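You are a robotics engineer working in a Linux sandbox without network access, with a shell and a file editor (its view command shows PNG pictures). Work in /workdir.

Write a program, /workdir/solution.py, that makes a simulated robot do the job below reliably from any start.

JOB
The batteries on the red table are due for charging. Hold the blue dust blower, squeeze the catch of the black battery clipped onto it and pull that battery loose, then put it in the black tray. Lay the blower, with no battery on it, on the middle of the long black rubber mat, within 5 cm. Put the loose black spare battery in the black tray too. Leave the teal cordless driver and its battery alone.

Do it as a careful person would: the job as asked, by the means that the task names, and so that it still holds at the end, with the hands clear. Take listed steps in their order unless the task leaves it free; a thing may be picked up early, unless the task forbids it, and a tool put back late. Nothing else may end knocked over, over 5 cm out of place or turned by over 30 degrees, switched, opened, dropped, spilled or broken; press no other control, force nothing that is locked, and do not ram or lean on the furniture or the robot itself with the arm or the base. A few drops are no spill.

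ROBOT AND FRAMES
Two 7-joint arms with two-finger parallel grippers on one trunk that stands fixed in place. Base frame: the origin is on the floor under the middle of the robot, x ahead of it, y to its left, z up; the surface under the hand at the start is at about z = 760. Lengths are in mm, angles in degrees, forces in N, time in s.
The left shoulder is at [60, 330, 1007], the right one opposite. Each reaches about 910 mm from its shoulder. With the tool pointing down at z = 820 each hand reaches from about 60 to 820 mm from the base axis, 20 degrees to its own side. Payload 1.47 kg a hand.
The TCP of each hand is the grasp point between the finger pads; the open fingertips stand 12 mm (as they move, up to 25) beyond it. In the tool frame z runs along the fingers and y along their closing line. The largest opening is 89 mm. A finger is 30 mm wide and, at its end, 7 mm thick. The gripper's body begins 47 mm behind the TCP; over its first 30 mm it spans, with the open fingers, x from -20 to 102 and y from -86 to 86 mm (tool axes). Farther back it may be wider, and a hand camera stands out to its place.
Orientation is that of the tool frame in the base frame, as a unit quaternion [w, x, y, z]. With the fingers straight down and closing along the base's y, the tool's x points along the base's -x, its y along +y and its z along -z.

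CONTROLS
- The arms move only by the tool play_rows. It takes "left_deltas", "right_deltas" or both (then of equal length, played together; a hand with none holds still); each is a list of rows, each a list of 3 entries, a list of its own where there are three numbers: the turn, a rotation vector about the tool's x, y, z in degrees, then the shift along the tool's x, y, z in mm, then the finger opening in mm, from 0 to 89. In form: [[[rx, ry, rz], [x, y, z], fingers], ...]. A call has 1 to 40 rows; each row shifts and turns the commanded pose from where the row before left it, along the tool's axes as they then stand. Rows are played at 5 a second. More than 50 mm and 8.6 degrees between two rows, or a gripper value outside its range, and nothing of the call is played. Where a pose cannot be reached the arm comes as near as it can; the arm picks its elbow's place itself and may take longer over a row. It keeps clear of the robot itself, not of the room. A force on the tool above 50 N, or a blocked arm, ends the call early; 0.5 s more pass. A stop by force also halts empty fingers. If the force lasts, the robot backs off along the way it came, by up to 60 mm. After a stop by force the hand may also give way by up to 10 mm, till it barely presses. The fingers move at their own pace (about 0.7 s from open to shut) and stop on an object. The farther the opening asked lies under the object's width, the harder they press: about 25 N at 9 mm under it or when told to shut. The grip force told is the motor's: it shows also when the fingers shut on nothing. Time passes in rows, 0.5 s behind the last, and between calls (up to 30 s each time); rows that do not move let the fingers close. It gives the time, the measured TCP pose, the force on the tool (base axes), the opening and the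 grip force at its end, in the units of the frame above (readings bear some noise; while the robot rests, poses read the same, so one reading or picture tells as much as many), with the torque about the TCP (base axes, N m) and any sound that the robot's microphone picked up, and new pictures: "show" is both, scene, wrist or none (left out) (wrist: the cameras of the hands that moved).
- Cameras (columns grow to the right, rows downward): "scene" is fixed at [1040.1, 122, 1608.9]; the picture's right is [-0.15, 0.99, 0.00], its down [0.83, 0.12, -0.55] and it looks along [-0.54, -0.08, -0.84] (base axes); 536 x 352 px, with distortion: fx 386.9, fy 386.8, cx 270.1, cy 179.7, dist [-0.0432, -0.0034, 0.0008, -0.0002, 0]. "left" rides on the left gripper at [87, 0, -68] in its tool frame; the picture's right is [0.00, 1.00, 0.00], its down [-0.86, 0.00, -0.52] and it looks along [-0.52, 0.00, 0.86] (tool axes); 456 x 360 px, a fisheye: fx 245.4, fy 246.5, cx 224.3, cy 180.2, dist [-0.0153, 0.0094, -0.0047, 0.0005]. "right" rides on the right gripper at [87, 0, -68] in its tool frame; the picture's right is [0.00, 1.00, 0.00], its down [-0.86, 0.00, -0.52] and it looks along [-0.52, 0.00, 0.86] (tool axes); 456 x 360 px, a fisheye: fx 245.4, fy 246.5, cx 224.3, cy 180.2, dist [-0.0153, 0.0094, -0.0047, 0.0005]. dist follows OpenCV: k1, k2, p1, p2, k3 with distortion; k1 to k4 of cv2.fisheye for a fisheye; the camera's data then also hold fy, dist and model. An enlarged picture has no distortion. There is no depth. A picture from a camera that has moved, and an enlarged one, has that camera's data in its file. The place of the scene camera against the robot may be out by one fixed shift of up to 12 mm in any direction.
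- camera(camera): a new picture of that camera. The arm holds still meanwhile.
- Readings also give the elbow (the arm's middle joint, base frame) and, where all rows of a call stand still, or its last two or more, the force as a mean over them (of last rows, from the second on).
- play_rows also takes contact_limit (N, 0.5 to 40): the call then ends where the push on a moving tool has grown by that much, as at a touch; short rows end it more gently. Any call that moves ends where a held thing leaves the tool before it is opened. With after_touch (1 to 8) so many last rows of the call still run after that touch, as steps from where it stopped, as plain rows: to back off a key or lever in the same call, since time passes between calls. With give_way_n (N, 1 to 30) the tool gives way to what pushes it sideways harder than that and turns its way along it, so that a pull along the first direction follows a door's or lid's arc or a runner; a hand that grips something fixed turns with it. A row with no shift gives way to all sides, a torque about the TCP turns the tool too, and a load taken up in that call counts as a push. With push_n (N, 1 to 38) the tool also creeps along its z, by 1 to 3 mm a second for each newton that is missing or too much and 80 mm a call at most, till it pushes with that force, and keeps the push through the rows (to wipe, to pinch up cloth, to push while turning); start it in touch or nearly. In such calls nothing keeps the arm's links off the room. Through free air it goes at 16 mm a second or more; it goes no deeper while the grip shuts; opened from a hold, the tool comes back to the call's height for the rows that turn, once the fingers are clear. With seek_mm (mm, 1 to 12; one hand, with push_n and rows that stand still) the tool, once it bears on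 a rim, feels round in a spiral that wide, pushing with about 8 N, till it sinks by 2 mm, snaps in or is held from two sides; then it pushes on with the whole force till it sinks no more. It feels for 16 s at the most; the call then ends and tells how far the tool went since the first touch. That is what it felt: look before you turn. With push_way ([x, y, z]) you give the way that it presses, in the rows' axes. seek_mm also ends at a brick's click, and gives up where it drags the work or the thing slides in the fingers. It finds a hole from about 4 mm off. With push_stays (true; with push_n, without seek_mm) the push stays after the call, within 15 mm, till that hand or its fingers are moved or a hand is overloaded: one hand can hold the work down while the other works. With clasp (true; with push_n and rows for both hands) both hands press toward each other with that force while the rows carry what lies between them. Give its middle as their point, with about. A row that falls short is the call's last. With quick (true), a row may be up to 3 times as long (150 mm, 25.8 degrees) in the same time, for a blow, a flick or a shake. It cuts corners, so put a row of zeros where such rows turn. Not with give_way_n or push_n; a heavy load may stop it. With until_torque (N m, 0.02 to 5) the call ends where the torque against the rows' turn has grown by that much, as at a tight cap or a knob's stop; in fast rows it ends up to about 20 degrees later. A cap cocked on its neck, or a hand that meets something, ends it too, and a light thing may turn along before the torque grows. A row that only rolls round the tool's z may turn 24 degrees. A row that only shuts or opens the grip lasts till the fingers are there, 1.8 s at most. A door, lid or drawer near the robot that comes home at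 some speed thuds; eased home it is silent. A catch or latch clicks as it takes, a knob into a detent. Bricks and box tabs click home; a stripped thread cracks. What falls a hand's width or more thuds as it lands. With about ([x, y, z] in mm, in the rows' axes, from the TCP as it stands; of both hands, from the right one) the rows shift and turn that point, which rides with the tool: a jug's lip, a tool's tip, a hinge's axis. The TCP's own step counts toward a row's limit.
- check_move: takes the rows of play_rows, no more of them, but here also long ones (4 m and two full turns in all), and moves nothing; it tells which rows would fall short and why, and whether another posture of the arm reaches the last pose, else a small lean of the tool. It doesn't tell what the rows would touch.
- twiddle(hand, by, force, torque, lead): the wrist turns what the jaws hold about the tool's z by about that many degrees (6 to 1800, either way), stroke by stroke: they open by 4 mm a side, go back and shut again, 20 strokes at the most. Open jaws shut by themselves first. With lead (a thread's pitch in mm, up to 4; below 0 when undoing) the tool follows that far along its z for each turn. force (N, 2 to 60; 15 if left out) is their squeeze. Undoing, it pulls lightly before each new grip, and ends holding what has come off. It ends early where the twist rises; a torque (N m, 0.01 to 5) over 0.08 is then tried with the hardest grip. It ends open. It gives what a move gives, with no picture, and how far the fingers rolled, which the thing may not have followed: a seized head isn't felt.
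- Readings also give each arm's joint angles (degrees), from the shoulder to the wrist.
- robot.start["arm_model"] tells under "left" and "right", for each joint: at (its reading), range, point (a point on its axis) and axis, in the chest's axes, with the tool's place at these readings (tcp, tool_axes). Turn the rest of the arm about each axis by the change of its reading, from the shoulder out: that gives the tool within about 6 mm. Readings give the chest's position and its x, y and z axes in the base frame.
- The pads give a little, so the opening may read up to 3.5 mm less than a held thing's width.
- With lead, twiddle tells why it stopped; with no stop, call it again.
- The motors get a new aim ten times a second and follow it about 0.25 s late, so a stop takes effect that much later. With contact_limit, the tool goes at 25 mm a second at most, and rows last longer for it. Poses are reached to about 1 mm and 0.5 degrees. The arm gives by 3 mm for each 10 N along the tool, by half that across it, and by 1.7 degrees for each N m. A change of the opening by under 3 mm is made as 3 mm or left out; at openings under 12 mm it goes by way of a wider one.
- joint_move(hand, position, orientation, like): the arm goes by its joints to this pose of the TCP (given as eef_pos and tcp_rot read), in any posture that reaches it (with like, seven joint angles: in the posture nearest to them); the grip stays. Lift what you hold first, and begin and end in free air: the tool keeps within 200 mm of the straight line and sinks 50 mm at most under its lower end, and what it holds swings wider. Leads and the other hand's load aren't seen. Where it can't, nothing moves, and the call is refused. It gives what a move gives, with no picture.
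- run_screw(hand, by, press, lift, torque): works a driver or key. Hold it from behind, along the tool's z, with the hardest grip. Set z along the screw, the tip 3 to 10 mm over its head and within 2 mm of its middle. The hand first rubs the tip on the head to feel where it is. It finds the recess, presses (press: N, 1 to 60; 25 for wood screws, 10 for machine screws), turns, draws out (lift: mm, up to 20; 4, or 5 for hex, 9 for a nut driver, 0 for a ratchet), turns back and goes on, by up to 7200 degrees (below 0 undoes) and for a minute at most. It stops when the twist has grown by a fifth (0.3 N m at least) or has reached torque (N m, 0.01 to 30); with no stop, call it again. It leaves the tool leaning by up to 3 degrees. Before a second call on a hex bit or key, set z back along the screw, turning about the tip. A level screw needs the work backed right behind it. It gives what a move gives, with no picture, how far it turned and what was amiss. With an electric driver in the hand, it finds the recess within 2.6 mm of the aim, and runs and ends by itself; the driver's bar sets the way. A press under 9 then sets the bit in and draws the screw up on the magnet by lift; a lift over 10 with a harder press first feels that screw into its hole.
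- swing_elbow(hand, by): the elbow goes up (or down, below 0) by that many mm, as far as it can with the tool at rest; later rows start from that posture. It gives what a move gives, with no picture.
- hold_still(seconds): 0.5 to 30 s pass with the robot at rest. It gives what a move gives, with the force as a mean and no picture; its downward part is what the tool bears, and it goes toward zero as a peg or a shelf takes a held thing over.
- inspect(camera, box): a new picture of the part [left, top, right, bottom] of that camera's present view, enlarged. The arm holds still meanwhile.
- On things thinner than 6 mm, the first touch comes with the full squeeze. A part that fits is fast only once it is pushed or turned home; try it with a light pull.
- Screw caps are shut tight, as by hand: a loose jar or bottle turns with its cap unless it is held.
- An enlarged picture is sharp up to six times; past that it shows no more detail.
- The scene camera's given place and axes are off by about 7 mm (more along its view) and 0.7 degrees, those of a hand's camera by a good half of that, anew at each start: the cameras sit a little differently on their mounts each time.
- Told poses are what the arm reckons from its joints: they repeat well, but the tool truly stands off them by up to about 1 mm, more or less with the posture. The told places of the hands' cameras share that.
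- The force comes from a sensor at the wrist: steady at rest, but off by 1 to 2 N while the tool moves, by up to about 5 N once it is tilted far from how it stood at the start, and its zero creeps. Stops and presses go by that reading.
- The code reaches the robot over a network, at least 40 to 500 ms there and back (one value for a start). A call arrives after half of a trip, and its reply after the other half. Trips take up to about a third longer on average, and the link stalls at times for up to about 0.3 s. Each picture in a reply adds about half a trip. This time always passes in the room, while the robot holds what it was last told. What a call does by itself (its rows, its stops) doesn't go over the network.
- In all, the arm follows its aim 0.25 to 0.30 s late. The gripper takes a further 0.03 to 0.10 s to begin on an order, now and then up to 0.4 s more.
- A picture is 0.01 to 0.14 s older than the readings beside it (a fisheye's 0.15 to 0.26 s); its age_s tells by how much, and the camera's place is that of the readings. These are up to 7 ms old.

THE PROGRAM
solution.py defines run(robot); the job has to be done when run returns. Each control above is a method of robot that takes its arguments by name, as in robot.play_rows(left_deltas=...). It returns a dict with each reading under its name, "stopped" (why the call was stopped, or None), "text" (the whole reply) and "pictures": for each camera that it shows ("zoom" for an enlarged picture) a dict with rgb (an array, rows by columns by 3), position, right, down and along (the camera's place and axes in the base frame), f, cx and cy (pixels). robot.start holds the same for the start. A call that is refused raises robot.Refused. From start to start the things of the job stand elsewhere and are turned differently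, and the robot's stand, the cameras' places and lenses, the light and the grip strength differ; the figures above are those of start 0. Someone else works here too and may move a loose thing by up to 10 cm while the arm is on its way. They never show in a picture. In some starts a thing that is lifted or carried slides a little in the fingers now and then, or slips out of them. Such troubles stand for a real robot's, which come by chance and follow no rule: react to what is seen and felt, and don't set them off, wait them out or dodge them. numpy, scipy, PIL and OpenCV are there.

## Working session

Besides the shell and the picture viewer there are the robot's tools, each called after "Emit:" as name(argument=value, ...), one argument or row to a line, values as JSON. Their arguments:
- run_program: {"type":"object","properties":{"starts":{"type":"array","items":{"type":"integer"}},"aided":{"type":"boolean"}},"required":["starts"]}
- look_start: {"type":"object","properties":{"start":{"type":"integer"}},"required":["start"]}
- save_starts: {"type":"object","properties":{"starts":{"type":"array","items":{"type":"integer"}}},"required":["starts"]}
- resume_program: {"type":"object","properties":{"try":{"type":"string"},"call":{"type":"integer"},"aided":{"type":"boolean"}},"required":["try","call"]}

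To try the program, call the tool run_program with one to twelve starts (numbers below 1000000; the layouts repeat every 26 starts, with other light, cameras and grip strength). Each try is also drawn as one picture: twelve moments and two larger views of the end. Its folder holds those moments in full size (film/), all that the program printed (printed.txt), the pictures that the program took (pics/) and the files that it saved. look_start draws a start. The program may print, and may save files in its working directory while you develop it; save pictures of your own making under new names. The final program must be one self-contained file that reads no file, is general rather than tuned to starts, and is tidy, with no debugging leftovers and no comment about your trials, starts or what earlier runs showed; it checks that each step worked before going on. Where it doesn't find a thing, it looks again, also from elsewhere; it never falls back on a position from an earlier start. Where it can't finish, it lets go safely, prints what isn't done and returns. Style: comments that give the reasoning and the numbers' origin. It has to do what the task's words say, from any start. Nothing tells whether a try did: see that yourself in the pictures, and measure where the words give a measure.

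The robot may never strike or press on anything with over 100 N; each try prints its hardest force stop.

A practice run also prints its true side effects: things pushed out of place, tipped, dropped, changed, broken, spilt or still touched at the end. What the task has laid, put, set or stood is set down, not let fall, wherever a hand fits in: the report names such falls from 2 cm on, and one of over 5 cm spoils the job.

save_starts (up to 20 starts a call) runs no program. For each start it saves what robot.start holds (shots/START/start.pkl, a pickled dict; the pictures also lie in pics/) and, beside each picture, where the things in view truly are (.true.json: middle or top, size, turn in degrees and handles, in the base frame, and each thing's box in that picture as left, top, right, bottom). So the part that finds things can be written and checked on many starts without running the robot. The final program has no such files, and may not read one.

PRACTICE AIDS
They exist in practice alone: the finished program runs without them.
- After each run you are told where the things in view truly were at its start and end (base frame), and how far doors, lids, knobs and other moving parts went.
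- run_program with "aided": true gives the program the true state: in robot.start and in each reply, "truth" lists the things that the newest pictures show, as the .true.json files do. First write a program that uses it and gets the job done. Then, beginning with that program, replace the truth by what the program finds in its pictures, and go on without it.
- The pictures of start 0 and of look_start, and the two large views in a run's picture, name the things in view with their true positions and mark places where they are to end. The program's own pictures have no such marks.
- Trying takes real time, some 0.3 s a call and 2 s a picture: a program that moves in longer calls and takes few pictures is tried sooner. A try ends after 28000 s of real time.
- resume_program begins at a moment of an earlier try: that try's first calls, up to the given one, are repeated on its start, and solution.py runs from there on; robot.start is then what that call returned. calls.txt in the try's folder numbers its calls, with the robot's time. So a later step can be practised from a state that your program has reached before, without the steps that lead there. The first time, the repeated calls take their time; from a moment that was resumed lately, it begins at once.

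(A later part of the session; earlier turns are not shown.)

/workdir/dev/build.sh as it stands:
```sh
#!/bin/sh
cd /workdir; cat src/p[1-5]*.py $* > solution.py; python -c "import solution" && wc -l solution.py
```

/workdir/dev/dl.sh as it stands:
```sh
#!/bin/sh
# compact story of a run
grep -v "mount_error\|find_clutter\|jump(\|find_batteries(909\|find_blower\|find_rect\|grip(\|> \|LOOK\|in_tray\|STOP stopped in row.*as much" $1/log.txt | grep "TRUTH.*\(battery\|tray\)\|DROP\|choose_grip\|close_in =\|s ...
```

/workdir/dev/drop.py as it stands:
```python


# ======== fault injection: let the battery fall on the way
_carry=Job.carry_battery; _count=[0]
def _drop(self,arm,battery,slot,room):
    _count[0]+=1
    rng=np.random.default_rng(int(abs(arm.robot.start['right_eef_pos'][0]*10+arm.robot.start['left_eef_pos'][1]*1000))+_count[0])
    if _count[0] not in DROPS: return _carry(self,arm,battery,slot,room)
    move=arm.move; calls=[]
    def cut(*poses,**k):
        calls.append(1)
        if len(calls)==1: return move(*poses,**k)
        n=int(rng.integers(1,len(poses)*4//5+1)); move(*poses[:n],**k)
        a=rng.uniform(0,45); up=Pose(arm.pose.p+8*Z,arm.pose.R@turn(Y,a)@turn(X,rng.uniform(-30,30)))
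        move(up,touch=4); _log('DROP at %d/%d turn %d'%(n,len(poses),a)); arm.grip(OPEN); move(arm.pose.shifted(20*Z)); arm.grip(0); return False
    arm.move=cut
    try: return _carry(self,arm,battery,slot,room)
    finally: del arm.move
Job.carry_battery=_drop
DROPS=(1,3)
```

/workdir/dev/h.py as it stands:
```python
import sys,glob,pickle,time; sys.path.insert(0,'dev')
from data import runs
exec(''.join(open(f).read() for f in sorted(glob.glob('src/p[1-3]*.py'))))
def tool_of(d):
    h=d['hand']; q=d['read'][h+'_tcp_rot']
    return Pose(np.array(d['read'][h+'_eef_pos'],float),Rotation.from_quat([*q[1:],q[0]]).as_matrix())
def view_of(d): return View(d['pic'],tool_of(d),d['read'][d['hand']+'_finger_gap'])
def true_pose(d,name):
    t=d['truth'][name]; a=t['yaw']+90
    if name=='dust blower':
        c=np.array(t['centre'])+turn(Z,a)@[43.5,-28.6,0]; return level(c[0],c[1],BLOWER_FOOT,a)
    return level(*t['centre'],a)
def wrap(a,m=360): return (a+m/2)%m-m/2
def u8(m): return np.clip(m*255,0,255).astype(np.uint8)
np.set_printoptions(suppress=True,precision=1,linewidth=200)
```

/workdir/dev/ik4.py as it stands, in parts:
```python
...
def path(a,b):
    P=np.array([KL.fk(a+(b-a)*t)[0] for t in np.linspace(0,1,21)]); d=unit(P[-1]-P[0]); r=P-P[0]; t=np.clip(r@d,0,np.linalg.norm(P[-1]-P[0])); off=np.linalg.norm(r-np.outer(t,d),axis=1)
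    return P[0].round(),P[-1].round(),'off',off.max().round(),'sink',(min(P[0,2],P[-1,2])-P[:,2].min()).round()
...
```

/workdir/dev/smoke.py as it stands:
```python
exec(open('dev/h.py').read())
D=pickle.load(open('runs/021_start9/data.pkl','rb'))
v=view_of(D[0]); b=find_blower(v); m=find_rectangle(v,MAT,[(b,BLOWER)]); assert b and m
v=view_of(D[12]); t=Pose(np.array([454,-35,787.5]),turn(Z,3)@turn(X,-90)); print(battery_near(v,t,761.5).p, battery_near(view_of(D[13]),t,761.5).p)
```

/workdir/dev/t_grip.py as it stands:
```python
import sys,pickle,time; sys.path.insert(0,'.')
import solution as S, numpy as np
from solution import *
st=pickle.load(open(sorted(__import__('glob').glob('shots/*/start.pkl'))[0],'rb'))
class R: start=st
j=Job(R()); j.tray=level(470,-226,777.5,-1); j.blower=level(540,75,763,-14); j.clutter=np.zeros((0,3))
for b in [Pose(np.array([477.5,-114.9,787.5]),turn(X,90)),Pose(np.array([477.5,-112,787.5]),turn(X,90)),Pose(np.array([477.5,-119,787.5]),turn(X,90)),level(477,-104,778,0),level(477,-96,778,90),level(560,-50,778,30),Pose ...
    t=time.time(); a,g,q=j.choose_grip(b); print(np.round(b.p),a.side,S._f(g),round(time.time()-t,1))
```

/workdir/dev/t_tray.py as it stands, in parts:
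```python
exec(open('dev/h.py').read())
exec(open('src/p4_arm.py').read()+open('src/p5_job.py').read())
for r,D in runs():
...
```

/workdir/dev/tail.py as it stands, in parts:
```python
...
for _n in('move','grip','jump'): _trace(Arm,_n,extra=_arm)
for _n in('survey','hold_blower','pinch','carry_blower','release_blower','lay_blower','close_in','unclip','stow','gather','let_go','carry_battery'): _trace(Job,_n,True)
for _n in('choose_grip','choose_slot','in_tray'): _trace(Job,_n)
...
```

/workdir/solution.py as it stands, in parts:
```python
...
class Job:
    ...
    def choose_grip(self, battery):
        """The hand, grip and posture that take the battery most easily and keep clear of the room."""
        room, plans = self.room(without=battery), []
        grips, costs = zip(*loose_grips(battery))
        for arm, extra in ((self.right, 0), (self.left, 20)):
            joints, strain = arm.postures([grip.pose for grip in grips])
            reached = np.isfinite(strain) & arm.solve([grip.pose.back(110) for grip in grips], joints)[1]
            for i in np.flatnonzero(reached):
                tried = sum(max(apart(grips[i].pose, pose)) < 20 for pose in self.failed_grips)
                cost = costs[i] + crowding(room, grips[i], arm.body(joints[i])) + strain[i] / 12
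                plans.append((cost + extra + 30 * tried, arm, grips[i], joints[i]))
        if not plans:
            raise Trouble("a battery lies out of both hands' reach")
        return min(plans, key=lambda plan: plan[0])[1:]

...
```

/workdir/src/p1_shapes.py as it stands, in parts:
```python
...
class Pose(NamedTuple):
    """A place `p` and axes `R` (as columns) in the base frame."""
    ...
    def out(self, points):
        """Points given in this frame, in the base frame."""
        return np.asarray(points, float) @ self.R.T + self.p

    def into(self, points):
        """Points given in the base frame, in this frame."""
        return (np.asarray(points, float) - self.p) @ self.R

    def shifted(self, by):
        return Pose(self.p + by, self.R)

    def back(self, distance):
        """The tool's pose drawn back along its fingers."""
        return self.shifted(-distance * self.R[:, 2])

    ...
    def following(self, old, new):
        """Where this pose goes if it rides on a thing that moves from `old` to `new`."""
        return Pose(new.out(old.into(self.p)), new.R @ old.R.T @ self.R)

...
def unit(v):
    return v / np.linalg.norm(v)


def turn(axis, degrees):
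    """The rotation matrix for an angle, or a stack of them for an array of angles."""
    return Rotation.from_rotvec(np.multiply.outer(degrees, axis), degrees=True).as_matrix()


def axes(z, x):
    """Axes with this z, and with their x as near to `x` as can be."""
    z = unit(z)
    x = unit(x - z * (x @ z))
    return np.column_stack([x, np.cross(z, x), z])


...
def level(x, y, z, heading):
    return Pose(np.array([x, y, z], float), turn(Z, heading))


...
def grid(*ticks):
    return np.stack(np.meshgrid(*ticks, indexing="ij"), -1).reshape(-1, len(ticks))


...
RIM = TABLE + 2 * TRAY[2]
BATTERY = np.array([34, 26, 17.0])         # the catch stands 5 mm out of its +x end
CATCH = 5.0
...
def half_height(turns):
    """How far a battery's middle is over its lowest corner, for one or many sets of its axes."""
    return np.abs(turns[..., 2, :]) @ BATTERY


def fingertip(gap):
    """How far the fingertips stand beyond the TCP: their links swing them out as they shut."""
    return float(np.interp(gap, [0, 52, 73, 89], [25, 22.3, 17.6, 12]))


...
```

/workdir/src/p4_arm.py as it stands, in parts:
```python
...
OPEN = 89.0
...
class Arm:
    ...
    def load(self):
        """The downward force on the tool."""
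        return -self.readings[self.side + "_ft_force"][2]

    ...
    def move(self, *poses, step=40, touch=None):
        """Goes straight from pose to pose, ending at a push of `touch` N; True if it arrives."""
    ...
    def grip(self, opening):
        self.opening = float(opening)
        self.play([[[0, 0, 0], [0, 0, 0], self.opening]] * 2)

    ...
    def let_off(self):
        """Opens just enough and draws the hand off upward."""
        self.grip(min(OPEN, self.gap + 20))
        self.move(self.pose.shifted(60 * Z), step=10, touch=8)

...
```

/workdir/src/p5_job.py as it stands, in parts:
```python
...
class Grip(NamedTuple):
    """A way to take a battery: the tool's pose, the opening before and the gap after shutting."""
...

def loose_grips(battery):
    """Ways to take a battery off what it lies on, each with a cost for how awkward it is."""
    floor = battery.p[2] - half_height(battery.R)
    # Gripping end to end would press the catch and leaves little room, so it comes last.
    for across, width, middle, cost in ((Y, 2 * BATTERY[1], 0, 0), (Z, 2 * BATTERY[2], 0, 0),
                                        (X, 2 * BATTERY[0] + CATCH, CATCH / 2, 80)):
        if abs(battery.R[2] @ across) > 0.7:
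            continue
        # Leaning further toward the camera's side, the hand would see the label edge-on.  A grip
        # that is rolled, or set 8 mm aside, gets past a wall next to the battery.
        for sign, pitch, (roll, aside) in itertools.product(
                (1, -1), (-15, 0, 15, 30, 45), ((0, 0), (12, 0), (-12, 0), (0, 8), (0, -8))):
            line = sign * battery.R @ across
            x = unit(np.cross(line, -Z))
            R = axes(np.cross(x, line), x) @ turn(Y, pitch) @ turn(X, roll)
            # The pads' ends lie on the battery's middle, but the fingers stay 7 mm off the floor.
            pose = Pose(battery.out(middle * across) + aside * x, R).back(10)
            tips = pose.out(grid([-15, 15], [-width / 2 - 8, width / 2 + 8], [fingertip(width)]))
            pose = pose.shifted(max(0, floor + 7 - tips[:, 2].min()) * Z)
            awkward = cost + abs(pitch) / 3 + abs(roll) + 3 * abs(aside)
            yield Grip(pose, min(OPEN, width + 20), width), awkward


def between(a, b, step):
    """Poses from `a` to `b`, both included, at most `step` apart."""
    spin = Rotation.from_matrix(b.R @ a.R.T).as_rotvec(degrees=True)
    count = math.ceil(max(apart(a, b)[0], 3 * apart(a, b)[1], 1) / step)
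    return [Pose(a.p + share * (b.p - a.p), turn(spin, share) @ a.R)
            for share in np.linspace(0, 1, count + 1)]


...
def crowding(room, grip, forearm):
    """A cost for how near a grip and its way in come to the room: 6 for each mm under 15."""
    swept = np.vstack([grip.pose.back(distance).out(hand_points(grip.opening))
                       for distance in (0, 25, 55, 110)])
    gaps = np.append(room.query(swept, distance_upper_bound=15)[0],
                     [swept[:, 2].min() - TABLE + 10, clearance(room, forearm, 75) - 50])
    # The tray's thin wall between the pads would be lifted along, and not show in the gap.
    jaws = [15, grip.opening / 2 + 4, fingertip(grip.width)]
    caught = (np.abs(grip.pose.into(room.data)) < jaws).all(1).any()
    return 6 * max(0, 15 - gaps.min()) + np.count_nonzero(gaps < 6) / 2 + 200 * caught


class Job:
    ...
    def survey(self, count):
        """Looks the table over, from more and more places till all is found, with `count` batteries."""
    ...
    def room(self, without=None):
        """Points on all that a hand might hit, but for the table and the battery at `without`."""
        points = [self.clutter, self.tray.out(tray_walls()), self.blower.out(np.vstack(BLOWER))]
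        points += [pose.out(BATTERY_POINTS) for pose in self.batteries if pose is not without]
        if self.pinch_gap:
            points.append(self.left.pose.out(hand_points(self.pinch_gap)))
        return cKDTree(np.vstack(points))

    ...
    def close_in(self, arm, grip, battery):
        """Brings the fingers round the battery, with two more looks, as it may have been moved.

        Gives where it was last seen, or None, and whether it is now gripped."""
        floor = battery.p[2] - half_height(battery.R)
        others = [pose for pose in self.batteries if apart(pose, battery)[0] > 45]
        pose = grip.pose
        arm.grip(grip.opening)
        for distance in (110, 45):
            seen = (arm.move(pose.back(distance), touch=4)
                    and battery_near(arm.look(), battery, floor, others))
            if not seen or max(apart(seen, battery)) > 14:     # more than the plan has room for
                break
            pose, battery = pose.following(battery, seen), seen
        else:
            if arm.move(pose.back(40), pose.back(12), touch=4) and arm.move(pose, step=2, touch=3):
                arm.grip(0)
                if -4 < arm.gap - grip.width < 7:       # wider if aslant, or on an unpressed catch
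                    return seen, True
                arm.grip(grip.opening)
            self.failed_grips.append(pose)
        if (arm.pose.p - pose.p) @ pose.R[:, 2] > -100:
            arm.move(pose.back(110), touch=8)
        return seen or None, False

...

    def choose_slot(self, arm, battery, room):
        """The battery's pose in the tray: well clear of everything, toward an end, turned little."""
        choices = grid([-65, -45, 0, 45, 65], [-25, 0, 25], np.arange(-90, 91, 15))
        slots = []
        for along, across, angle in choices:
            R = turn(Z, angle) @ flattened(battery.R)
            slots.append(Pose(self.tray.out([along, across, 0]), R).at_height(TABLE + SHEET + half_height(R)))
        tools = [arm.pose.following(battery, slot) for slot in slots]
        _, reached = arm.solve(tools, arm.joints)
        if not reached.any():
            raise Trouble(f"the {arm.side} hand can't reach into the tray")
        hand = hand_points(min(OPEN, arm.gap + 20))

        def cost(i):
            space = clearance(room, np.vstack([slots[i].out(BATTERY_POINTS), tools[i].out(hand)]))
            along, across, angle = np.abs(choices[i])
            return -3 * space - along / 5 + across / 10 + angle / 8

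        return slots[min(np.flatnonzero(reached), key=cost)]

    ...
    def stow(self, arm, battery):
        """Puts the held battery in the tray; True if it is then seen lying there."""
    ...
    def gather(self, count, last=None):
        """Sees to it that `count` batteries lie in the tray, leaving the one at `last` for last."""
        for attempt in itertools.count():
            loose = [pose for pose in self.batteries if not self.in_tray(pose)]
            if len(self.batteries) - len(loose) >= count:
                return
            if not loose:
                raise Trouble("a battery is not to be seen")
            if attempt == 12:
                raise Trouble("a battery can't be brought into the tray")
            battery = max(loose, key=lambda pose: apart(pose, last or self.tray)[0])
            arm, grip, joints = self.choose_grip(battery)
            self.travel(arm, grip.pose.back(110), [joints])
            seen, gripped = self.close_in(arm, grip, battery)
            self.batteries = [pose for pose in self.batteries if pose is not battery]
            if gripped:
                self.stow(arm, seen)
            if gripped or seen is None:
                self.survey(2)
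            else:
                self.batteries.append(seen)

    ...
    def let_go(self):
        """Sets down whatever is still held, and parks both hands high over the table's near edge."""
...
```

```bash
cd /workdir; cat > dev/ed.py <<'E'
def edit(p,*pairs):
    s=open(p).read()
    for a,b in pairs:
        assert s.count(a)==1,a
        s=s.replace(a,b)
    open(p,'w').write(s)
E
python - <<'E'
exec(open('dev/ed.py').read())
s=open('src/p5_job.py').read()
a=s.index('def loose_grips'); b=s.index('def between')
s=s[:a]+'''def loose_grips(battery):
    """Ways to take a battery off what it lies on, each with a cost for how awkward it is."""
    floor = battery.p[2] - half_height(battery.R)
    # Pitch, roll, offset along the pads, and how far the fingertips stay off the floor.  Leaning
    # further toward the camera's side, the hand would see the label edge-on.  A grip that is rolled
    # or set aside gets past a wall; a battery on its side can also be taken by what is over the rim.
    styles = [(pitch, roll, aside, 7) for pitch in (-15, 0, 15, 30, 45)
              for roll, aside in ((0, 0), (12, 0), (-12, 0), (0, 8), (0, -8))]
    if floor + 2 * half_height(battery.R) > RIM + 15:
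        styles.append((0, 0, 0, max(7, RIM + 3 - floor)))
    # Gripping end to end would press the catch and leaves little room, so it comes last.
    for across, width, middle, cost in ((Y, 2 * BATTERY[1], 0, 0), (Z, 2 * BATTERY[2], 0, 0),
                                        (X, 2 * BATTERY[0] + CATCH, CATCH / 2, 80)):
        if abs(battery.R[2] @ across) > 0.7:
            continue
        for sign, (pitch, roll, aside, over) in itertools.product((1, -1), styles):
            line = sign * battery.R @ across
            x = unit(np.cross(line, -Z))
            R = axes(np.cross(x, line), x) @ turn(Y, pitch) @ turn(X, roll)
            pose = Pose(battery.out(middle * across) + aside * x, R).back(10)      # the pads' ends on it
            tips = pose.out(grid([-15, 15], [-width / 2 - 8, width / 2 + 8], [fingertip(width)]))
            pose = pose.shifted(max(0, floor + over - tips[:, 2].min()) * Z)
            awkward = cost + abs(pitch) / 3 + abs(roll) + 3 * abs(aside) + over
            yield Grip(pose, min(OPEN, width + 20), width), awkward


'''+s[b:]
open('src/p5_job.py','w').write(s)
edit('src/p5_job.py',
('''    caught = (np.abs(grip.pose.into(room.data)) < jaws).all(1).any()
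    return 6 * max(0, 15 - gaps.min()) + np.count_nonzero(gaps < 6) / 2 + 200 * caught
''','''    caught = (np.abs(grip.pose.into(room.data)) < jaws).all(1).sum()
    return 6 * max(0, 15 - gaps.min()) + np.count_nonzero(gaps < 6) / 2 + 5 * caught
'''),
('''        pose = grip.pose
        arm.grip(grip.opening)
''','''        pose = grip.pose
'''),
('''            seen, gripped = self.close_in(arm, grip, battery)
            self.batteries = [pose for pose in self.batteries if pose is not battery]
            if gripped:
                self.stow(arm, seen)
''','''            arm.grip(grip.opening)
            unloaded = arm.load
            seen, gripped = self.close_in(arm, grip, battery)
            self.batteries = [pose for pose in self.batteries if pose is not battery]
            start = arm.pose
            if gripped and self.lift(arm, unloaded):
                self.stow(arm, seen.following(start, arm.pose))
'''),
('''    def choose_slot(''','''    def lift(self, arm, unloaded):
        """Lifts a gripped battery a little.  It weighs 2 N; if the tray's 3 N come along, lets go again."""
        start = arm.pose
        if arm.move(start.shifted(10 * Z), step=3, touch=8) and arm.load - unloaded < 3.7:
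            return True
        self.failed_grips.append(start)
        arm.move(start, step=2, touch=3)
        arm.let_off()
        return False

    def choose_slot('''))
edit('dev/tail.py',("'carry_battery'):","'carry_battery','lift'):"))
edit('dev/t_grip.py',("level(477,-104,778,0)","Pose(np.array([472.9,-114,787.5]),turn(Z,-11)@turn(X,-90)),Pose(np.array([472.9,-135,787.5]),turn(X,-90)),level(477,-104,778,0)"))
E
awk 'length>110{print FILENAME":"FNR": "length}' src/*.py; dev/build.sh dev/tail.py dev/drop.py; python dev/smoke.py; python dev/t_grip.py
```

```text
1287 solution.py
[455.9 -41.5 787.5] [454.3 -44.  787.5]
[ 478. -115.  788.] right Grip(<477.5 -114.9 821.2 h0.0 z[0.0, -0.0, -1.0]> w34) 0.5
[ 478. -112.  788.] right Grip(<477.5 -112.0 821.2 h0.0 z[0.0, -0.0, -1.0]> w34) 0.6
[ 478. -119.  788.] right Grip(<477.5 -119.0 821.2 h0.0 z[0.0, -0.0, -1.0]> w34) 0.6
[ 473. -114.  788.] right Grip(<472.9 -114.0 821.2 h-11.0 z[0.0, 0.0, -1.0]> w34) 0.6
[ 473. -135.  788.] right Grip(<472.9 -135.0 821.2 h0.0 z[0.0, 0.0, -1.0]> w34) 0.6
[ 477. -104.  778.] right Grip(<479.5 -104.0 788.0 h90.0 z[0.0, 0.0, -1.0]> w73) 0.5
[477. -96. 778.] right Grip(<477.0 -96.0 790.3 h-90.0 z[0.0, 0.0, -1.0]> w52) 0.5
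[560. -50. 778.] right Grip(<555.7 -52.5 794.8 h30.0 z[0.43, 0.25, -0.87]> w52) 0.4
[ 482. -100.  791.] right Grip(<474.9 -95.5 803.9 h32.7 z[0.71, -0.45, -0.54]> w34) 0.5
```

Emit:
run_program(
  starts=[8,1,2,6],
  aided=true,
)

```text
start 8: the program ran to its end; ended at 433 s after 166 calls; force stops 0; side effects: none; picture: runs/026_start8/film.png
truly, at the start (base frame, mm): dust blower middle [700.0, 164.0, 836.0], turned -98.0 degrees; blower battery pack middle [750.0, 121.0, 926.0], turned -98.0 degrees; ticket tray top [470.0, -220.0, 763.0], turned -90.0 degrees; rubber bench mat middle [585.0, 115.0, 761.0], turned -86.0 degrees; spare battery pack middle [475.0, -36.0, 777.0], turned -60.0 degrees; ticket tray middle [470.0, -220.0, 777.0], turned -90.0 degrees; spare battery pack release catch middle [507.0, -18.0, 778.0], turned to -0.0 degrees (shut 0.0, open 14.0)
truly, at the end (base frame, mm): dust blower middle [571.0, 130.0, 836.0], turned -106.0 degrees; blower battery pack middle [405.0, -216.0, 802.0], turned -99.0 degrees; ticket tray top [470.0, -220.0, 763.0], turned -90.0 degrees; rubber bench mat middle [585.0, 115.0, 761.0], turned -86.0 degrees; spare battery pack middle [538.0, -169.0, 789.0], turned -93.0 degrees; axial fan middle [510.0, -420.0, 771.0], turned -75.0 degrees; ticket tray middle [470.0, -220.0, 777.0], turned -90.0 degrees; loose lamp door middle [450.0, -553.0, 770.0], turned -94.0 degrees; dust blower trigger middle [626.0, 163.0, 836.0], slid to -0.0 (shut 0.0, open 5.0); spare battery pack release catch middle [575.0, -165.0, 789.0], turned to -0.0 degrees (shut 0.0, open 14.0)
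truly, parts that move: spare battery pack release catch turns from 0 (shut) to 14 (open) degrees: -0 at the start, -0 to -0 on the way, -0 at the end; blower battery pack release catch turns from 0 (shut) to 14 (open) degrees: -0 at the start, -0 to 14 on the way, -0 at the end; dust blower trigger slides from 0 (shut) to 5 (open) mm: -0 at the start, -0 to -0 on the way, -0 at the end

start 1: the program ran to its end; ended at 404 s after 146 calls; force stops 0; side effects: none; picture: runs/026_start1/film.png
truly, at the start (base frame, mm): dust blower middle [650.0, 214.0, 836.0], turned -98.0 degrees; blower battery pack middle [700.0, 171.0, 926.0], turned -98.0 degrees; ticket tray top [420.0, -170.0, 763.0], turned -90.0 degrees; rubber bench mat middle [535.0, 165.0, 761.0], turned -86.0 degrees; spare battery pack middle [596.0, -20.0, 777.0], turned -84.0 degrees; ticket tray middle [420.0, -170.0, 777.0], turned -90.0 degrees; spare battery pack release catch middle [633.0, -16.0, 778.0], turned to -0.0 degrees (shut 0.0, open 14.0)
truly, at the end (base frame, mm): dust blower middle [516.0, 181.0, 836.0], turned -103.0 degrees; blower battery pack middle [470.0, -171.0, 780.0], turned -106.0 degrees; ticket tray top [420.0, -169.0, 763.0], turned -90.0 degrees; rubber bench mat middle [536.0, 164.0, 761.0], turned -86.0 degrees; spare battery pack middle [394.0, -100.0, 789.0], turned 78.0 degrees; dust blower trigger middle [570.0, 217.0, 836.0], slid to -0.0 (shut 0.0, open 5.0); axial fan middle [460.0, -370.0, 771.0], turned -75.0 degrees; loose lamp door middle [400.0, -503.0, 770.0], turned -94.0 degrees; blower battery pack release catch middle [505.0, -182.0, 781.0], turned to -0.0 degrees (shut 0.0, open 14.0); main board middle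 [600.0, -440.0, 767.0], turned -10.0 degrees; ticket tray middle [420.0, -169.0, 777.0], turned -90.0 degrees; white lamp carton middle [400.0, -630.0, 788.0], turned -94.0 degrees
truly, parts that move: spare battery pack release catch turns from 0 (shut) to 14 (open) degrees: -0 at the start, -0 to -0 on the way, -0 at the end; blower battery pack release catch turns from 0 (shut) to 14 (open) degrees: -0 at the start, -0 to 13.3 on the way, -0 at the end; dust blower trigger slides from 0 (shut) to 5 (open) mm: -0 at the start, -0 to -0 on the way, -0 at the end

start 2: the program ran to its end; ended at 226 s after 88 calls; force stops 0; side effects: none; picture: runs/026_start2/film.png
truly, at the start (base frame, mm): dust blower middle [700.0, 214.0, 836.0], turned -98.0 degrees; blower battery pack middle [750.0, 171.0, 926.0], turned -98.0 degrees; ticket tray top [470.0, -170.0, 763.0], turned -90.0 degrees; rubber bench mat middle [585.0, 165.0, 761.0], turned -86.0 degrees; spare battery pack middle [568.0, -13.0, 777.0], turned 1.0 degrees; ticket tray middle [470.0, -170.0, 777.0], turned -90.0 degrees
truly, at the end (base frame, mm): dust blower middle [573.0, 183.0, 836.0], turned -105.0 degrees; blower battery pack middle [449.0, -115.0, 780.0], turned -80.0 degrees; ticket tray top [469.0, -170.0, 763.0], turned -90.0 degrees; rubber bench mat middle [585.0, 165.0, 761.0], turned -86.0 degrees; spare battery pack middle [514.0, -195.0, 780.0], turned 16.0 degrees; axial fan middle [510.0, -370.0, 771.0], turned -75.0 degrees; dust blower trigger middle [628.0, 217.0, 836.0], slid to -0.0 (shut 0.0, open 5.0); loose lamp door middle [450.0, -503.0, 770.0], turned -94.0 degrees; spare battery pack release catch middle [504.0, -159.0, 781.0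], turned to -0.0 degrees (shut 0.0, open 14.0); ticket tray middle [469.0, -170.0, 777.0], turned -90.0 degrees; white lamp carton middle [450.0, -630.0, 788.0], turned -94.0 degrees; main board middle [650.0, -440.0, 767.0], turned -10.0 degrees
truly, parts that move: blower battery pack release catch turns from 0 (shut) to 14 (open) degrees: -0 at the start, -0 to 13.4 on the way, -0 at the end; dust blower trigger slides from 0 (shut) to 5 (open) mm: -0 at the start, -0 to -0 on the way, -0 at the end; spare battery pack release catch turns from 0 (shut) to 14 (open) degrees: -0 at the start, -0 to -0 on the way, -0 at the end

start 6: the program ran to its end; ended at 399 s after 137 calls; force stops 0; side effects: none; picture: runs/026_start6/film.png
truly, at the start (base frame, mm): dust blower middle [700.0, 264.0, 836.0], turned -98.0 degrees; blower battery pack middle [750.0, 221.0, 926.0], turned -98.0 degrees; ticket tray top [470.0, -120.0, 763.0], turned -90.0 degrees; rubber bench mat middle [585.0, 215.0, 761.0], turned -86.0 degrees; spare battery pack middle [536.0, 41.0, 777.0], turned 174.0 degrees; ticket tray middle [470.0, -120.0, 777.0], turned -90.0 degrees; spare battery pack release catch middle [532.0, 4.0, 778.0], turned to -0.0 degrees (shut 0.0, open 14.0); axial fan middle [510.0, -320.0, 771.0], turned -75.0 degrees
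truly, at the end (base frame, mm): dust blower middle [570.0, 232.0, 836.0], turned -104.0 degrees; blower battery pack middle [420.0, -121.0, 780.0], turned 89.0 degrees; ticket tray top [470.0, -121.0, 763.0], turned -90.0 degrees; rubber bench mat middle [585.0, 215.0, 761.0], turned -86.0 degrees; spare battery pack middle [531.0, -104.0, 780.0], turned 136.0 degrees; dust blower trigger middle [623.0, 267.0, 836.0], slid to -0.0 (shut 0.0, open 5.0); loose lamp door middle [450.0, -453.0, 770.0], turned -94.0 degrees; axial fan middle [510.0, -320.0, 771.0], turned -75.0 degrees; white lamp carton middle [450.0, -580.0, 788.0], turned -94.0 degrees; main board middle [650.0, -390.0, 767.0], turned -10.0 degrees
truly, parts that move: spare battery pack release catch turns from 0 (shut) to 14 (open) degrees: -0 at the start, -0 to -0 on the way, -0 at the end; blower battery pack release catch turns from 0 (shut) to 14 (open) degrees: -0 at the start, -0 to 13.4 on the way, -0 at the end; dust blower trigger slides from 0 (shut) to 5 (open) mm: -0 at the start, -0 to -0 on the way, -0 at the end
```

```bash
cd /workdir; for r in runs/026*; do echo $r; dev/dl.sh $r; cat $r/printed.txt; done
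```

```text
runs/026_start1
b(700,171,926 h-8 t0) s(596,-20,777 h6 t0) t(420,-170,777 h0 t0) b(702,172,938 h-8 t0) b(651,158,941 h-9 t0) b(602,144,940 h-11 t0) b(553,130,941 h-13 t0) b(504,118,940 h-14 t0) b(504,117,927 h-14 t0) ci[<502 118 926 h-15 z>, True] b(507,118,944 h-15 t0) b(504,118,972 h-15 t0) b(462,22,965 h-15 t0) b(457,30,979 h-5 t37) DROP at 5/15 turn 26 b(463,51,779 h7 t3) stow = False ci[<463 50 778 h5 z>, False] b(463,51,779 h10 t3) ci[<463 49 778 h5 z>, True] b(464,51,788 h10 t3) b(465,51,965 h10 t3) b(466,-166,845 h-20 t3) b(464,-166,781 h-20 t3) b(464,-166,780 h-19 t0) stow = True ci[<597 -18 778 h7 z>, True] s(596,-20,787 h6 t0) s(595,-20,844 h6 t0) s(412,-132,855 h6 t0) s(414,-133,864 h6 t5) DROP at 9/12 turn 2 b(470,-171,780 h-16 t0) s(394,-100,789 h168 t90) stow = False 
runs/026_start2
b(750,171,926 h-8 t0) s(568,-13,777 h91 t0) t(470,-170,777 h0 t0) b(752,172,936 h-8 t1) b(703,157,942 h-9 t1) b(655,144,940 h-11 t0) b(606,129,940 h-13 t0) b(557,116,940 h-15 t0) b(557,117,927 h-14 t0) ci[<556 117 926 h-14 z>, True] b(560,115,944 h-15 t1) b(557,117,972 h-15 t1) b(450,-114,846 h-15 t1) b(457,-108,855 h-30 t26) DROP at 12/15 turn 24 b(449,-115,780 h10 t0) stow = True ci[<567 -14 778 h90 z>, True] s(568,-13,787 h91 t0) s(567,-14,843 h91 t0) s(513,-195,842 h106 t0) s(514,-195,780 h106 t0) stow = True 
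runs/026_start6
b(750,221,926 h-8 t0) s(536,41,777 h264 t0) t(470,-120,777 h0 t0) b(752,222,941 h-8 t0) b(702,207,940 h-9 t0) b(654,194,941 h-11 t0) b(606,179,941 h-13 t0) b(558,165,940 h-14 t0) b(558,165,927 h-14 t0) ci[<557 166 926 h-14 z>, True] b(561,165,946 h-15 t1) b(558,166,971 h-14 t0) b(469,-26,858 h-14 t0) b(473,-19,868 h-25 t28) DROP at 10/15 turn 28 b(468,26,792 h161 t149) stow = False b(468,29,792 h165 t150) ci[<454 32 778 h-15 z[0.0, 0.0, -1.0]>, True] b(468,29,802 h165 t150) b(468,29,859 h165 t150) b(416,-121,857 h180 t150) b(416,-121,795 h180 t150) b(420,-121,780 h179 t180) stow = True s(538,40,777 h264 t0) ci[<537 39 778 h-96 z>, True] s(539,41,787 h264 t0) s(538,40,844 h264 t0) s(535,-80,843 h219 t0) s(530,-86,853 h220 t32) DROP at 6/8 turn 32 s(531,-104,780 h226 t0) stow = False 
runs/026_start8
b(750,121,926 h-8 t0) s(475,-36,777 h30 t0) t(470,-220,777 h0 t0) b(752,122,938 h-7 t1) b(701,107,942 h-9 t1) b(652,94,941 h-11 t0) b(602,80,941 h-13 t1) b(553,68,941 h-15 t0) b(552,67,927 h-15 t1) b(554,67,927 h-15 t0) ci[<552 68 926 h-15 z>, True] b(555,66,945 h-15 t1) b(554,66,972 h-15 t1) b(477,-104,857 h-16 t3) b(490,-96,870 h-45 t42) DROP at 9/15 turn 42 b(504,-79,797 h-39 t54) stow = False ci[<507 -80 800 h-40 z[0.66, -0.5, 0.56]>, False] ci[<506 -81 799 h-38 z[0.64, -0.52, 0.56]>, True] b(504,-80,807 h-39 t54) b(505,-80,878 h-39 t54) b(405,-216,864 h-9 t88) b(404,-215,802 h-9 t88) b(405,-216,802 h-9 t90) stow = False ci[<475 -34 778 h30 z>, True] s(475,-36,787 h30 t0) s(475,-36,843 h30 t0) s(496,-127,841 h15 t3) s(507,-128,855 h5 t35) DROP at 4/8 turn 31 s(538,-169,789 h-3 t90) stow = False 
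```

```bash
cd /workdir; ls shots | head -30; python - <<'E'
import pickle,glob,os
f='shots/8/start.pkl' if os.path.exists('shots/8/start.pkl') else glob.glob('shots/*/start.pkl')[0]
st=pickle.load(open(f,'rb'))
import numpy as np
def pl(v):
    if isinstance(v,dict): return {k:pl(x) for k,x in v.items()}
    if isinstance(v,np.ndarray): return v.tolist()
    return v
keep={k:pl(st[k]) for k in ('arm_model','chest position','chest axes')}
open('dev/resume.py','w').write('''
_KEEP=%r
def _run(robot):
    print([k for k in _KEEP if k in robot.start])
    robot.start={**_KEEP,**robot.start}
    job=Job(robot); job.survey(2)
    spare=max(job.batteries,key=lambda b:b.p[1])
    job.gather(1,last=spare); job.let_go()
'''%keep)
print(f)
E
dev/build.sh dev/tail.py dev/resume.py
```

```text
0
1
10
11
12
13
14
15
16
17
18
19
2
20
21
22
23
24
25
3
4
5
6
7
8
9
shots/8/start.pkl
1275 solution.py
```

Emit:
resume_program(
  try="025_start8",
  call=63,
  aided=true,
)

```text
start 8: the program ran to its end; ended at 233 s after 33 calls; force stops 0; side effects: none; picture: runs/027_start8/film.png
truly, at the start (base frame, mm): dust blower middle [700.0, 164.0, 836.0], turned -98.0 degrees; blower battery pack middle [750.0, 121.0, 926.0], turned -98.0 degrees; ticket tray top [470.0, -220.0, 763.0], turned -90.0 degrees; rubber bench mat middle [585.0, 115.0, 761.0], turned -86.0 degrees; spare battery pack middle [475.0, -36.0, 777.0], turned -60.0 degrees; ticket tray middle [470.0, -220.0, 777.0], turned -90.0 degrees; spare battery pack release catch middle [507.0, -18.0, 778.0], turned to -0.0 degrees (shut 0.0, open 14.0)
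truly, at the end (base frame, mm): dust blower middle [508.0, 108.0, 836.0], turned -103.0 degrees; blower battery pack middle [405.0, -219.0, 789.0], turned 175.0 degrees; ticket tray top [470.0, -223.0, 763.0], turned -90.0 degrees; rubber bench mat middle [585.0, 115.0, 761.0], turned -86.0 degrees; spare battery pack middle [475.0, -36.0, 777.0], turned -60.0 degrees; axial fan middle [510.0, -420.0, 771.0], turned -75.0 degrees; blower battery pack release catch middle [441.0, -220.0, 789.0], turned to -0.0 degrees (shut 0.0, open 14.0); dust blower trigger middle [561.0, 145.0, 836.0], slid to -0.0 (shut 0.0, open 5.0); ticket tray middle [470.0, -223.0, 777.0], turned -90.0 degrees; loose lamp door middle [450.0, -553.0, 770.0], turned -94.0 degrees
truly, parts that move: spare battery pack release catch turns from 0 (shut) to 14 (open) degrees: -0 at the start, -0 to -0 on the way, -0 at the end; blower battery pack release catch turns from 0 (shut) to 14 (open) degrees: -0 at the start, -0 to 14 on the way, -0 at the end; dust blower trigger slides from 0 (shut) to 5 (open) mm: -0 at the start, -0 to -0 on the way, -0 at the end
['arm_model', 'chest position', 'chest axes']
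```

```bash
cd /workdir; r=$(ls -d runs/* | tail -1); echo $r; dev/dl.sh $r; cat $r/printed.txt; grep "choose_grip\|grip(right, 0\|lift" $r/log.txt | cut -c1-200
```

```text
runs/027_start8
b(473,-108,786 h87 t90) s(475,-36,777 h30 t0) t(470,-223,777 h0 t0) b(472,-108,786 h204 t90) ci[<474 -107 787 h0 z[0.0, -1.0, 0.0]>, True] b(473,-108,796 h176 t90) b(473,-108,852 h175 t90) b(404,-219,852 h196 t90) b(404,-219,789 h265 t90) stow = True 
['arm_model', 'chest position', 'chest axes']
  choose_grip(<472.7 -107.0 787.5 h0.6 z[0.01, -1.0, 0.0]>) = [right, Grip(<472.7 -107.0 821.2 h0.6 z[0.0, 0.0, -1.0]> w34), [27.7, 12.5, 0.7, 127.8, -0.2, 39.8, 28.0]]
    grip(right, 0) = None | t181.2 <474.5 -108.3 821.3 h0.0 z[-0.0, -0.0, -1.0]> F[-0.5, 0.3, 0.1] gap33.8 q[28, 13, 0, 128, 0, 40, 28]
  > lift(right, -0.0)
  lift = True
```

```bash
cd /workdir; dev/build.sh dev/tail.py; sed -i 's/((self.right, 0), (self.left, 20))/((self.right, 900), (self.left, 20))/' solution.py; grep -c "self.right, 900" solution.py
```

```text
1267 solution.py
1
```

Emit:
run_program(
  starts=[7,21,24],
  aided=true,
)

```text
start 7: the program ran to its end; ended at 225 s after 84 calls; force stops 0; side effects: none; picture: runs/028_start7/film.png
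truly, at the start (base frame, mm): dust blower middle [750.0, 214.0, 836.0], turned -98.0 degrees; blower battery pack middle [800.0, 171.0, 926.0], turned -98.0 degrees; ticket tray top [520.0, -170.0, 763.0], turned -90.0 degrees; rubber bench mat middle [635.0, 165.0, 761.0], turned -86.0 degrees; spare battery pack middle [727.0, 15.0, 777.0], turned 56.0 degrees; ticket tray middle [520.0, -170.0, 777.0], turned -90.0 degrees; spare battery pack release catch middle [697.0, 36.0, 778.0], turned to -0.0 degrees (shut 0.0, open 14.0)
truly, at the end (base frame, mm): dust blower middle [622.0, 185.0, 836.0], turned -102.0 degrees; blower battery pack middle [473.0, -178.0, 780.0], turned -103.0 degrees; ticket tray top [520.0, -170.0, 763.0], turned -90.0 degrees; rubber bench mat middle [635.0, 165.0, 761.0], turned -86.0 degrees; spare battery pack middle [584.0, -173.0, 780.0], turned 72.0 degrees; axial fan middle [560.0, -370.0, 771.0], turned -75.0 degrees; loose lamp door middle [500.0, -503.0, 770.0], turned -94.0 degrees; blower battery pack release catch middle [509.0, -186.0, 781.0], turned to -0.0 degrees (shut 0.0, open 14.0); dust blower trigger middle [674.0, 222.0, 836.0], slid to -0.0 (shut 0.0, open 5.0); ticket tray middle [520.0, -170.0, 777.0], turned -90.0 degrees; spare battery pack release catch middle [549.0, -161.0, 781.0], turned to -0.0 degrees (shut 0.0, open 14.0); white lamp carton middle [500.0, -630.0, 788.0], turned -94.0 degrees
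truly, parts that move: spare battery pack release catch turns from 0 (shut) to 14 (open) degrees: -0 at the start, -0 to -0 on the way, -0 at the end; blower battery pack release catch turns from 0 (shut) to 14 (open) degrees: -0 at the start, -0 to 13.3 on the way, -0 at the end; dust blower trigger slides from 0 (shut) to 5 (open) mm: -0 at the start, -0 to -0 on the way, -0 at the end

start 21: the program ran to its end; ended at 222 s after 84 calls; force stops 0; side effects: none; picture: runs/028_start21/film.png
truly, at the start (base frame, mm): dust blower middle [700.0, 164.0, 836.0], turned -98.0 degrees; blower battery pack middle [750.0, 121.0, 926.0], turned -98.0 degrees; ticket tray top [470.0, -220.0, 763.0], turned -90.0 degrees; rubber bench mat middle [585.0, 115.0, 761.0], turned -86.0 degrees; spare battery pack middle [655.0, -76.0, 777.0], turned 71.0 degrees; ticket tray middle [470.0, -220.0, 777.0], turned -90.0 degrees; spare battery pack release catch middle [620.0, -64.0, 778.0], turned to -0.0 degrees (shut 0.0, open 14.0); axial fan middle [510.0, -420.0, 771.0], turned -75.0 degrees; axial fan middle [720.0, -301.0, 771.0], turned -70.0 degrees
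truly, at the end (base frame, mm): dust blower middle [572.0, 135.0, 836.0], turned -104.0 degrees; blower battery pack middle [423.0, -223.0, 780.0], turned -105.0 degrees; ticket tray top [470.0, -220.0, 763.0], turned -90.0 degrees; rubber bench mat middle [586.0, 116.0, 761.0], turned -86.0 degrees; spare battery pack middle [536.0, -224.0, 780.0], turned 86.0 degrees; axial fan middle [510.0, -420.0, 771.0], turned -75.0 degrees; blower battery pack release catch middle [459.0, -233.0, 781.0], turned to -0.0 degrees (shut 0.0, open 14.0); spare battery pack release catch middle [499.0, -221.0, 781.0], turned to -0.0 degrees (shut 0.0, open 14.0); ticket tray middle [470.0, -220.0, 777.0], turned -90.0 degrees; loose lamp door middle [450.0, -553.0, 770.0], turned -94.0 degrees; dust blower trigger middle [626.0, 169.0, 836.0], slid to -0.0 (shut 0.0, open 5.0)
truly, parts that move: spare battery pack release catch turns from 0 (shut) to 14 (open) degrees: -0 at the start, -0 to -0 on the way, -0 at the end; blower battery pack release catch turns from 0 (shut) to 14 (open) degrees: -0 at the start, -0 to 12.8 on the way, -0 at the end; dust blower trigger slides from 0 (shut) to 5 (open) mm: -0 at the start, -0 to -0 on the way, -0 at the end

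start 24: the program ran to its end; ended at 255 s after 85 calls; force stops 0; side effects: none; picture: runs/028_start24/film.png
truly, at the start (base frame, mm): dust blower middle [750.0, 264.0, 836.0], turned -98.0 degrees; blower battery pack middle [800.0, 221.0, 926.0], turned -98.0 degrees; ticket tray top [520.0, -120.0, 763.0], turned -90.0 degrees; rubber bench mat middle [635.0, 215.0, 761.0], turned -86.0 degrees; spare battery pack middle [600.0, 47.0, 777.0], turned -156.0 degrees; ticket tray middle [520.0, -120.0, 777.0], turned -90.0 degrees; spare battery pack release catch middle [615.0, 13.0, 778.0], turned to -0.0 degrees (shut 0.0, open 14.0)
truly, at the end (base frame, mm): dust blower middle [617.0, 233.0, 836.0], turned -103.0 degrees; blower battery pack middle [471.0, -123.0, 780.0], turned -104.0 degrees; ticket tray top [520.0, -120.0, 763.0], turned -90.0 degrees; rubber bench mat middle [635.0, 215.0, 761.0], turned -86.0 degrees; spare battery pack middle [581.0, -122.0, 780.0], turned -97.0 degrees; loose lamp door middle [500.0, -453.0, 770.0], turned -94.0 degrees; axial fan middle [560.0, -320.0, 771.0], turned -75.0 degrees; dust blower trigger middle [671.0, 269.0, 836.0], slid to -0.0 (shut 0.0, open 5.0); white lamp carton middle [500.0, -580.0, 788.0], turned -94.0 degrees
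truly, parts that move: spare battery pack release catch turns from 0 (shut) to 14 (open) degrees: -0 at the start, -0 to -0 on the way, -0 at the end; blower battery pack release catch turns from 0 (shut) to 14 (open) degrees: -0 at the start, -0 to 13.6 on the way, -0 at the end; dust blower trigger slides from 0 (shut) to 5 (open) mm: -0 at the start, -0 to -0 on the way, -0 at the end
```

```bash
cd /workdir; for r in runs/028*; do echo $r; dev/dl.sh $r; cat $r/printed.txt; grep "choose_grip" $r/log.txt | cut -c1-200; done
```

```text
runs/028_start21
b(750,121,926 h-8 t0) s(655,-76,777 h161 t0) t(470,-220,777 h0 t0) b(752,122,938 h-8 t1) b(703,109,940 h-9 t1) b(655,95,941 h-11 t0) b(607,83,939 h-12 t1) b(558,70,940 h-14 t1) b(557,68,927 h-14 t0) ci[<557 70 926 h-15 z>, True] b(561,68,945 h-15 t0) b(558,69,971 h-15 t0) b(425,-225,846 h-17 t7) b(426,-223,784 h-17 t7) b(423,-223,780 h-15 t0) stow = True s(655,-78,777 h161 t0) ci[<654 -76 778 h161 z>, True] s(655,-77,787 h161 t0) s(655,-78,843 h161 t0) s(535,-224,843 h176 t0) s(536,-224,780 h176 t0) stow = True 
  choose_grip(<653.4 -79.1 778.5 h161.7 z>) = [left, Grip(<650.9 -78.3 793.9 h-18.3 z[0.25, -0.08, -0.97]> w52), [37.3, 50.9, -2.5, 74.9, -4.0, 40.0, 20.5]]
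runs/028_start24
b(800,221,926 h-8 t0) s(600,47,777 h-66 t0) t(520,-120,777 h0 t0) b(803,222,940 h-8 t0) b(752,208,941 h-9 t0) b(701,194,940 h-10 t0) b(652,181,941 h-12 t0) b(603,168,941 h-13 t1) b(603,167,927 h-13 t0) ci[<601 168 926 h-13 z>, True] b(605,167,946 h-13 t1) b(604,166,971 h-13 t0) b(475,-123,845 h-13 t0) b(474,-123,780 h-13 t0) b(471,-123,780 h-14 t0) stow = True ci[<601 45 778 h-67 z>, True] s(600,47,786 h-67 t0) s(600,47,845 h-67 t0) s(580,-122,843 h-7 t0) s(581,-121,780 h-6 t0) stow = True 
  choose_grip(<599.3 45.7 778.5 h-66.7 z>) = [left, Grip(<599.3 45.7 790.8 h-66.7 z[0.0, 0.0, -1.0]> w52), [19.6, 39.1, 10.1, 92.2, -8.3, 49.5, -33.8]]
runs/028_start7
b(800,171,926 h-8 t0) s(727,15,777 h146 t0) t(520,-170,777 h0 t0) b(802,171,938 h-8 t0) b(753,159,944 h-9 t0) b(704,145,941 h-10 t0) b(654,131,941 h-12 t0) b(606,120,940 h-12 t0) b(608,119,927 h-12 t0) ci[<607 121 926 h-12 z>, True] b(610,119,945 h-13 t0) b(609,119,971 h-13 t0) b(475,-176,845 h-13 t0) b(475,-177,780 h-13 t0) b(473,-178,780 h-13 t0) stow = True ci[<727 14 778 h145 z>, True] s(728,17,787 h146 t0) s(728,16,844 h146 t0) s(583,-173,842 h161 t0) s(584,-173,780 h161 t0) stow = True 
  choose_grip(<722.8 11.5 778.5 h145.8 z>) = [left, Grip(<719.6 11.2 800.3 h-34.2 z[0.33, 0.03, -0.94]> w52), [30.3, 52.7, -3.4, 71.4, -12.0, 40.5, 4.2]]
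```

```bash
cd /workdir; dev/build.sh; python dev/smoke.py; python - <<'E'
import ast,re,collections,builtins
s=open('solution.py').read(); t=ast.parse(s)
uses=collections.Counter(n.id for n in ast.walk(t) if isinstance(n,ast.Name) and isinstance(n.ctx,ast.Load))
uses.update(n.attr for n in ast.walk(t) if isinstance(n,ast.Attribute) and isinstance(n.ctx,ast.Load))
defs=[n.name for n in ast.walk(t) if isinstance(n,(ast.FunctionDef,ast.ClassDef))]+[n.id for n in ast.walk(t) if isinstance(n,ast.Name) and isinstance(n.ctx,ast.Store)]+[n.attr for n in ast.walk(t) if isinstance(n,ast.Attribute) and isinstance(n.ctx,ast.Store)]+[n.arg for n in ast.walk(t) if isinstance(n,ast.arg)]
defs+=[(a.asname or a.name) for n in ast.walk(t) if isinstance(n,(ast.Import,ast.ImportFrom)) for a in n.names]
print('unused',sorted({d for d in defs if not uses[d]}))
print('undefined',sorted({n.id for n in ast.walk(t) if isinstance(n,ast.Name)}-set(defs)-set(dir(builtins))))
print('max line',max(map(len,s.split('\n'))))
E
grep -n -i "truth\|open(\|pickle\|debug\|trial\|start [0-9]\|runs\b\|print(" solution.py; sed -n '/def gather/,/# ---- the steps/p' solution.py
```

```text
1209 solution.py
[455.9 -41.5 787.5] [454.3 -44.  787.5]
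unused ['_', '__init__', 'run']
undefined ['refusal', 'trouble']
max line 110
1205:        print(f"Stopped, as {trouble}.  Not done: {'; '.join(name for name, _ in steps)}.")
1209:        print(f"The hands are not parked, as {trouble}.")
    def gather(self, count, last=None):
        """Sees to it that `count` batteries lie in the tray, leaving the one at `last` for last."""
        for attempt in itertools.count():
            loose = [pose for pose in self.batteries if not self.in_tray(pose)]
            if len(self.batteries) - len(loose) >= count:
                return
            if not loose:
                raise Trouble("a battery is not to be seen")
            if attempt == 12:
                raise Trouble("a battery can't be brought into the tray")
            battery = max(loose, key=lambda pose: apart(pose, last or self.tray)[0])
            arm, grip, joints = self.choose_grip(battery)
            self.travel(arm, grip.pose.back(110), [joints])
            arm.grip(grip.opening)
            unloaded = arm.load
            seen, gripped = self.close_in(arm, grip, battery)
            self.batteries = [pose for pose in self.batteries if pose is not battery]
            start = arm.pose
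            if gripped and self.lift(arm, unloaded):
                self.stow(arm, seen.following(start, arm.pose))
            if gripped or seen is None:
                self.survey(2)
            else:
                self.batteries.append(seen)

    # ---- the steps
```

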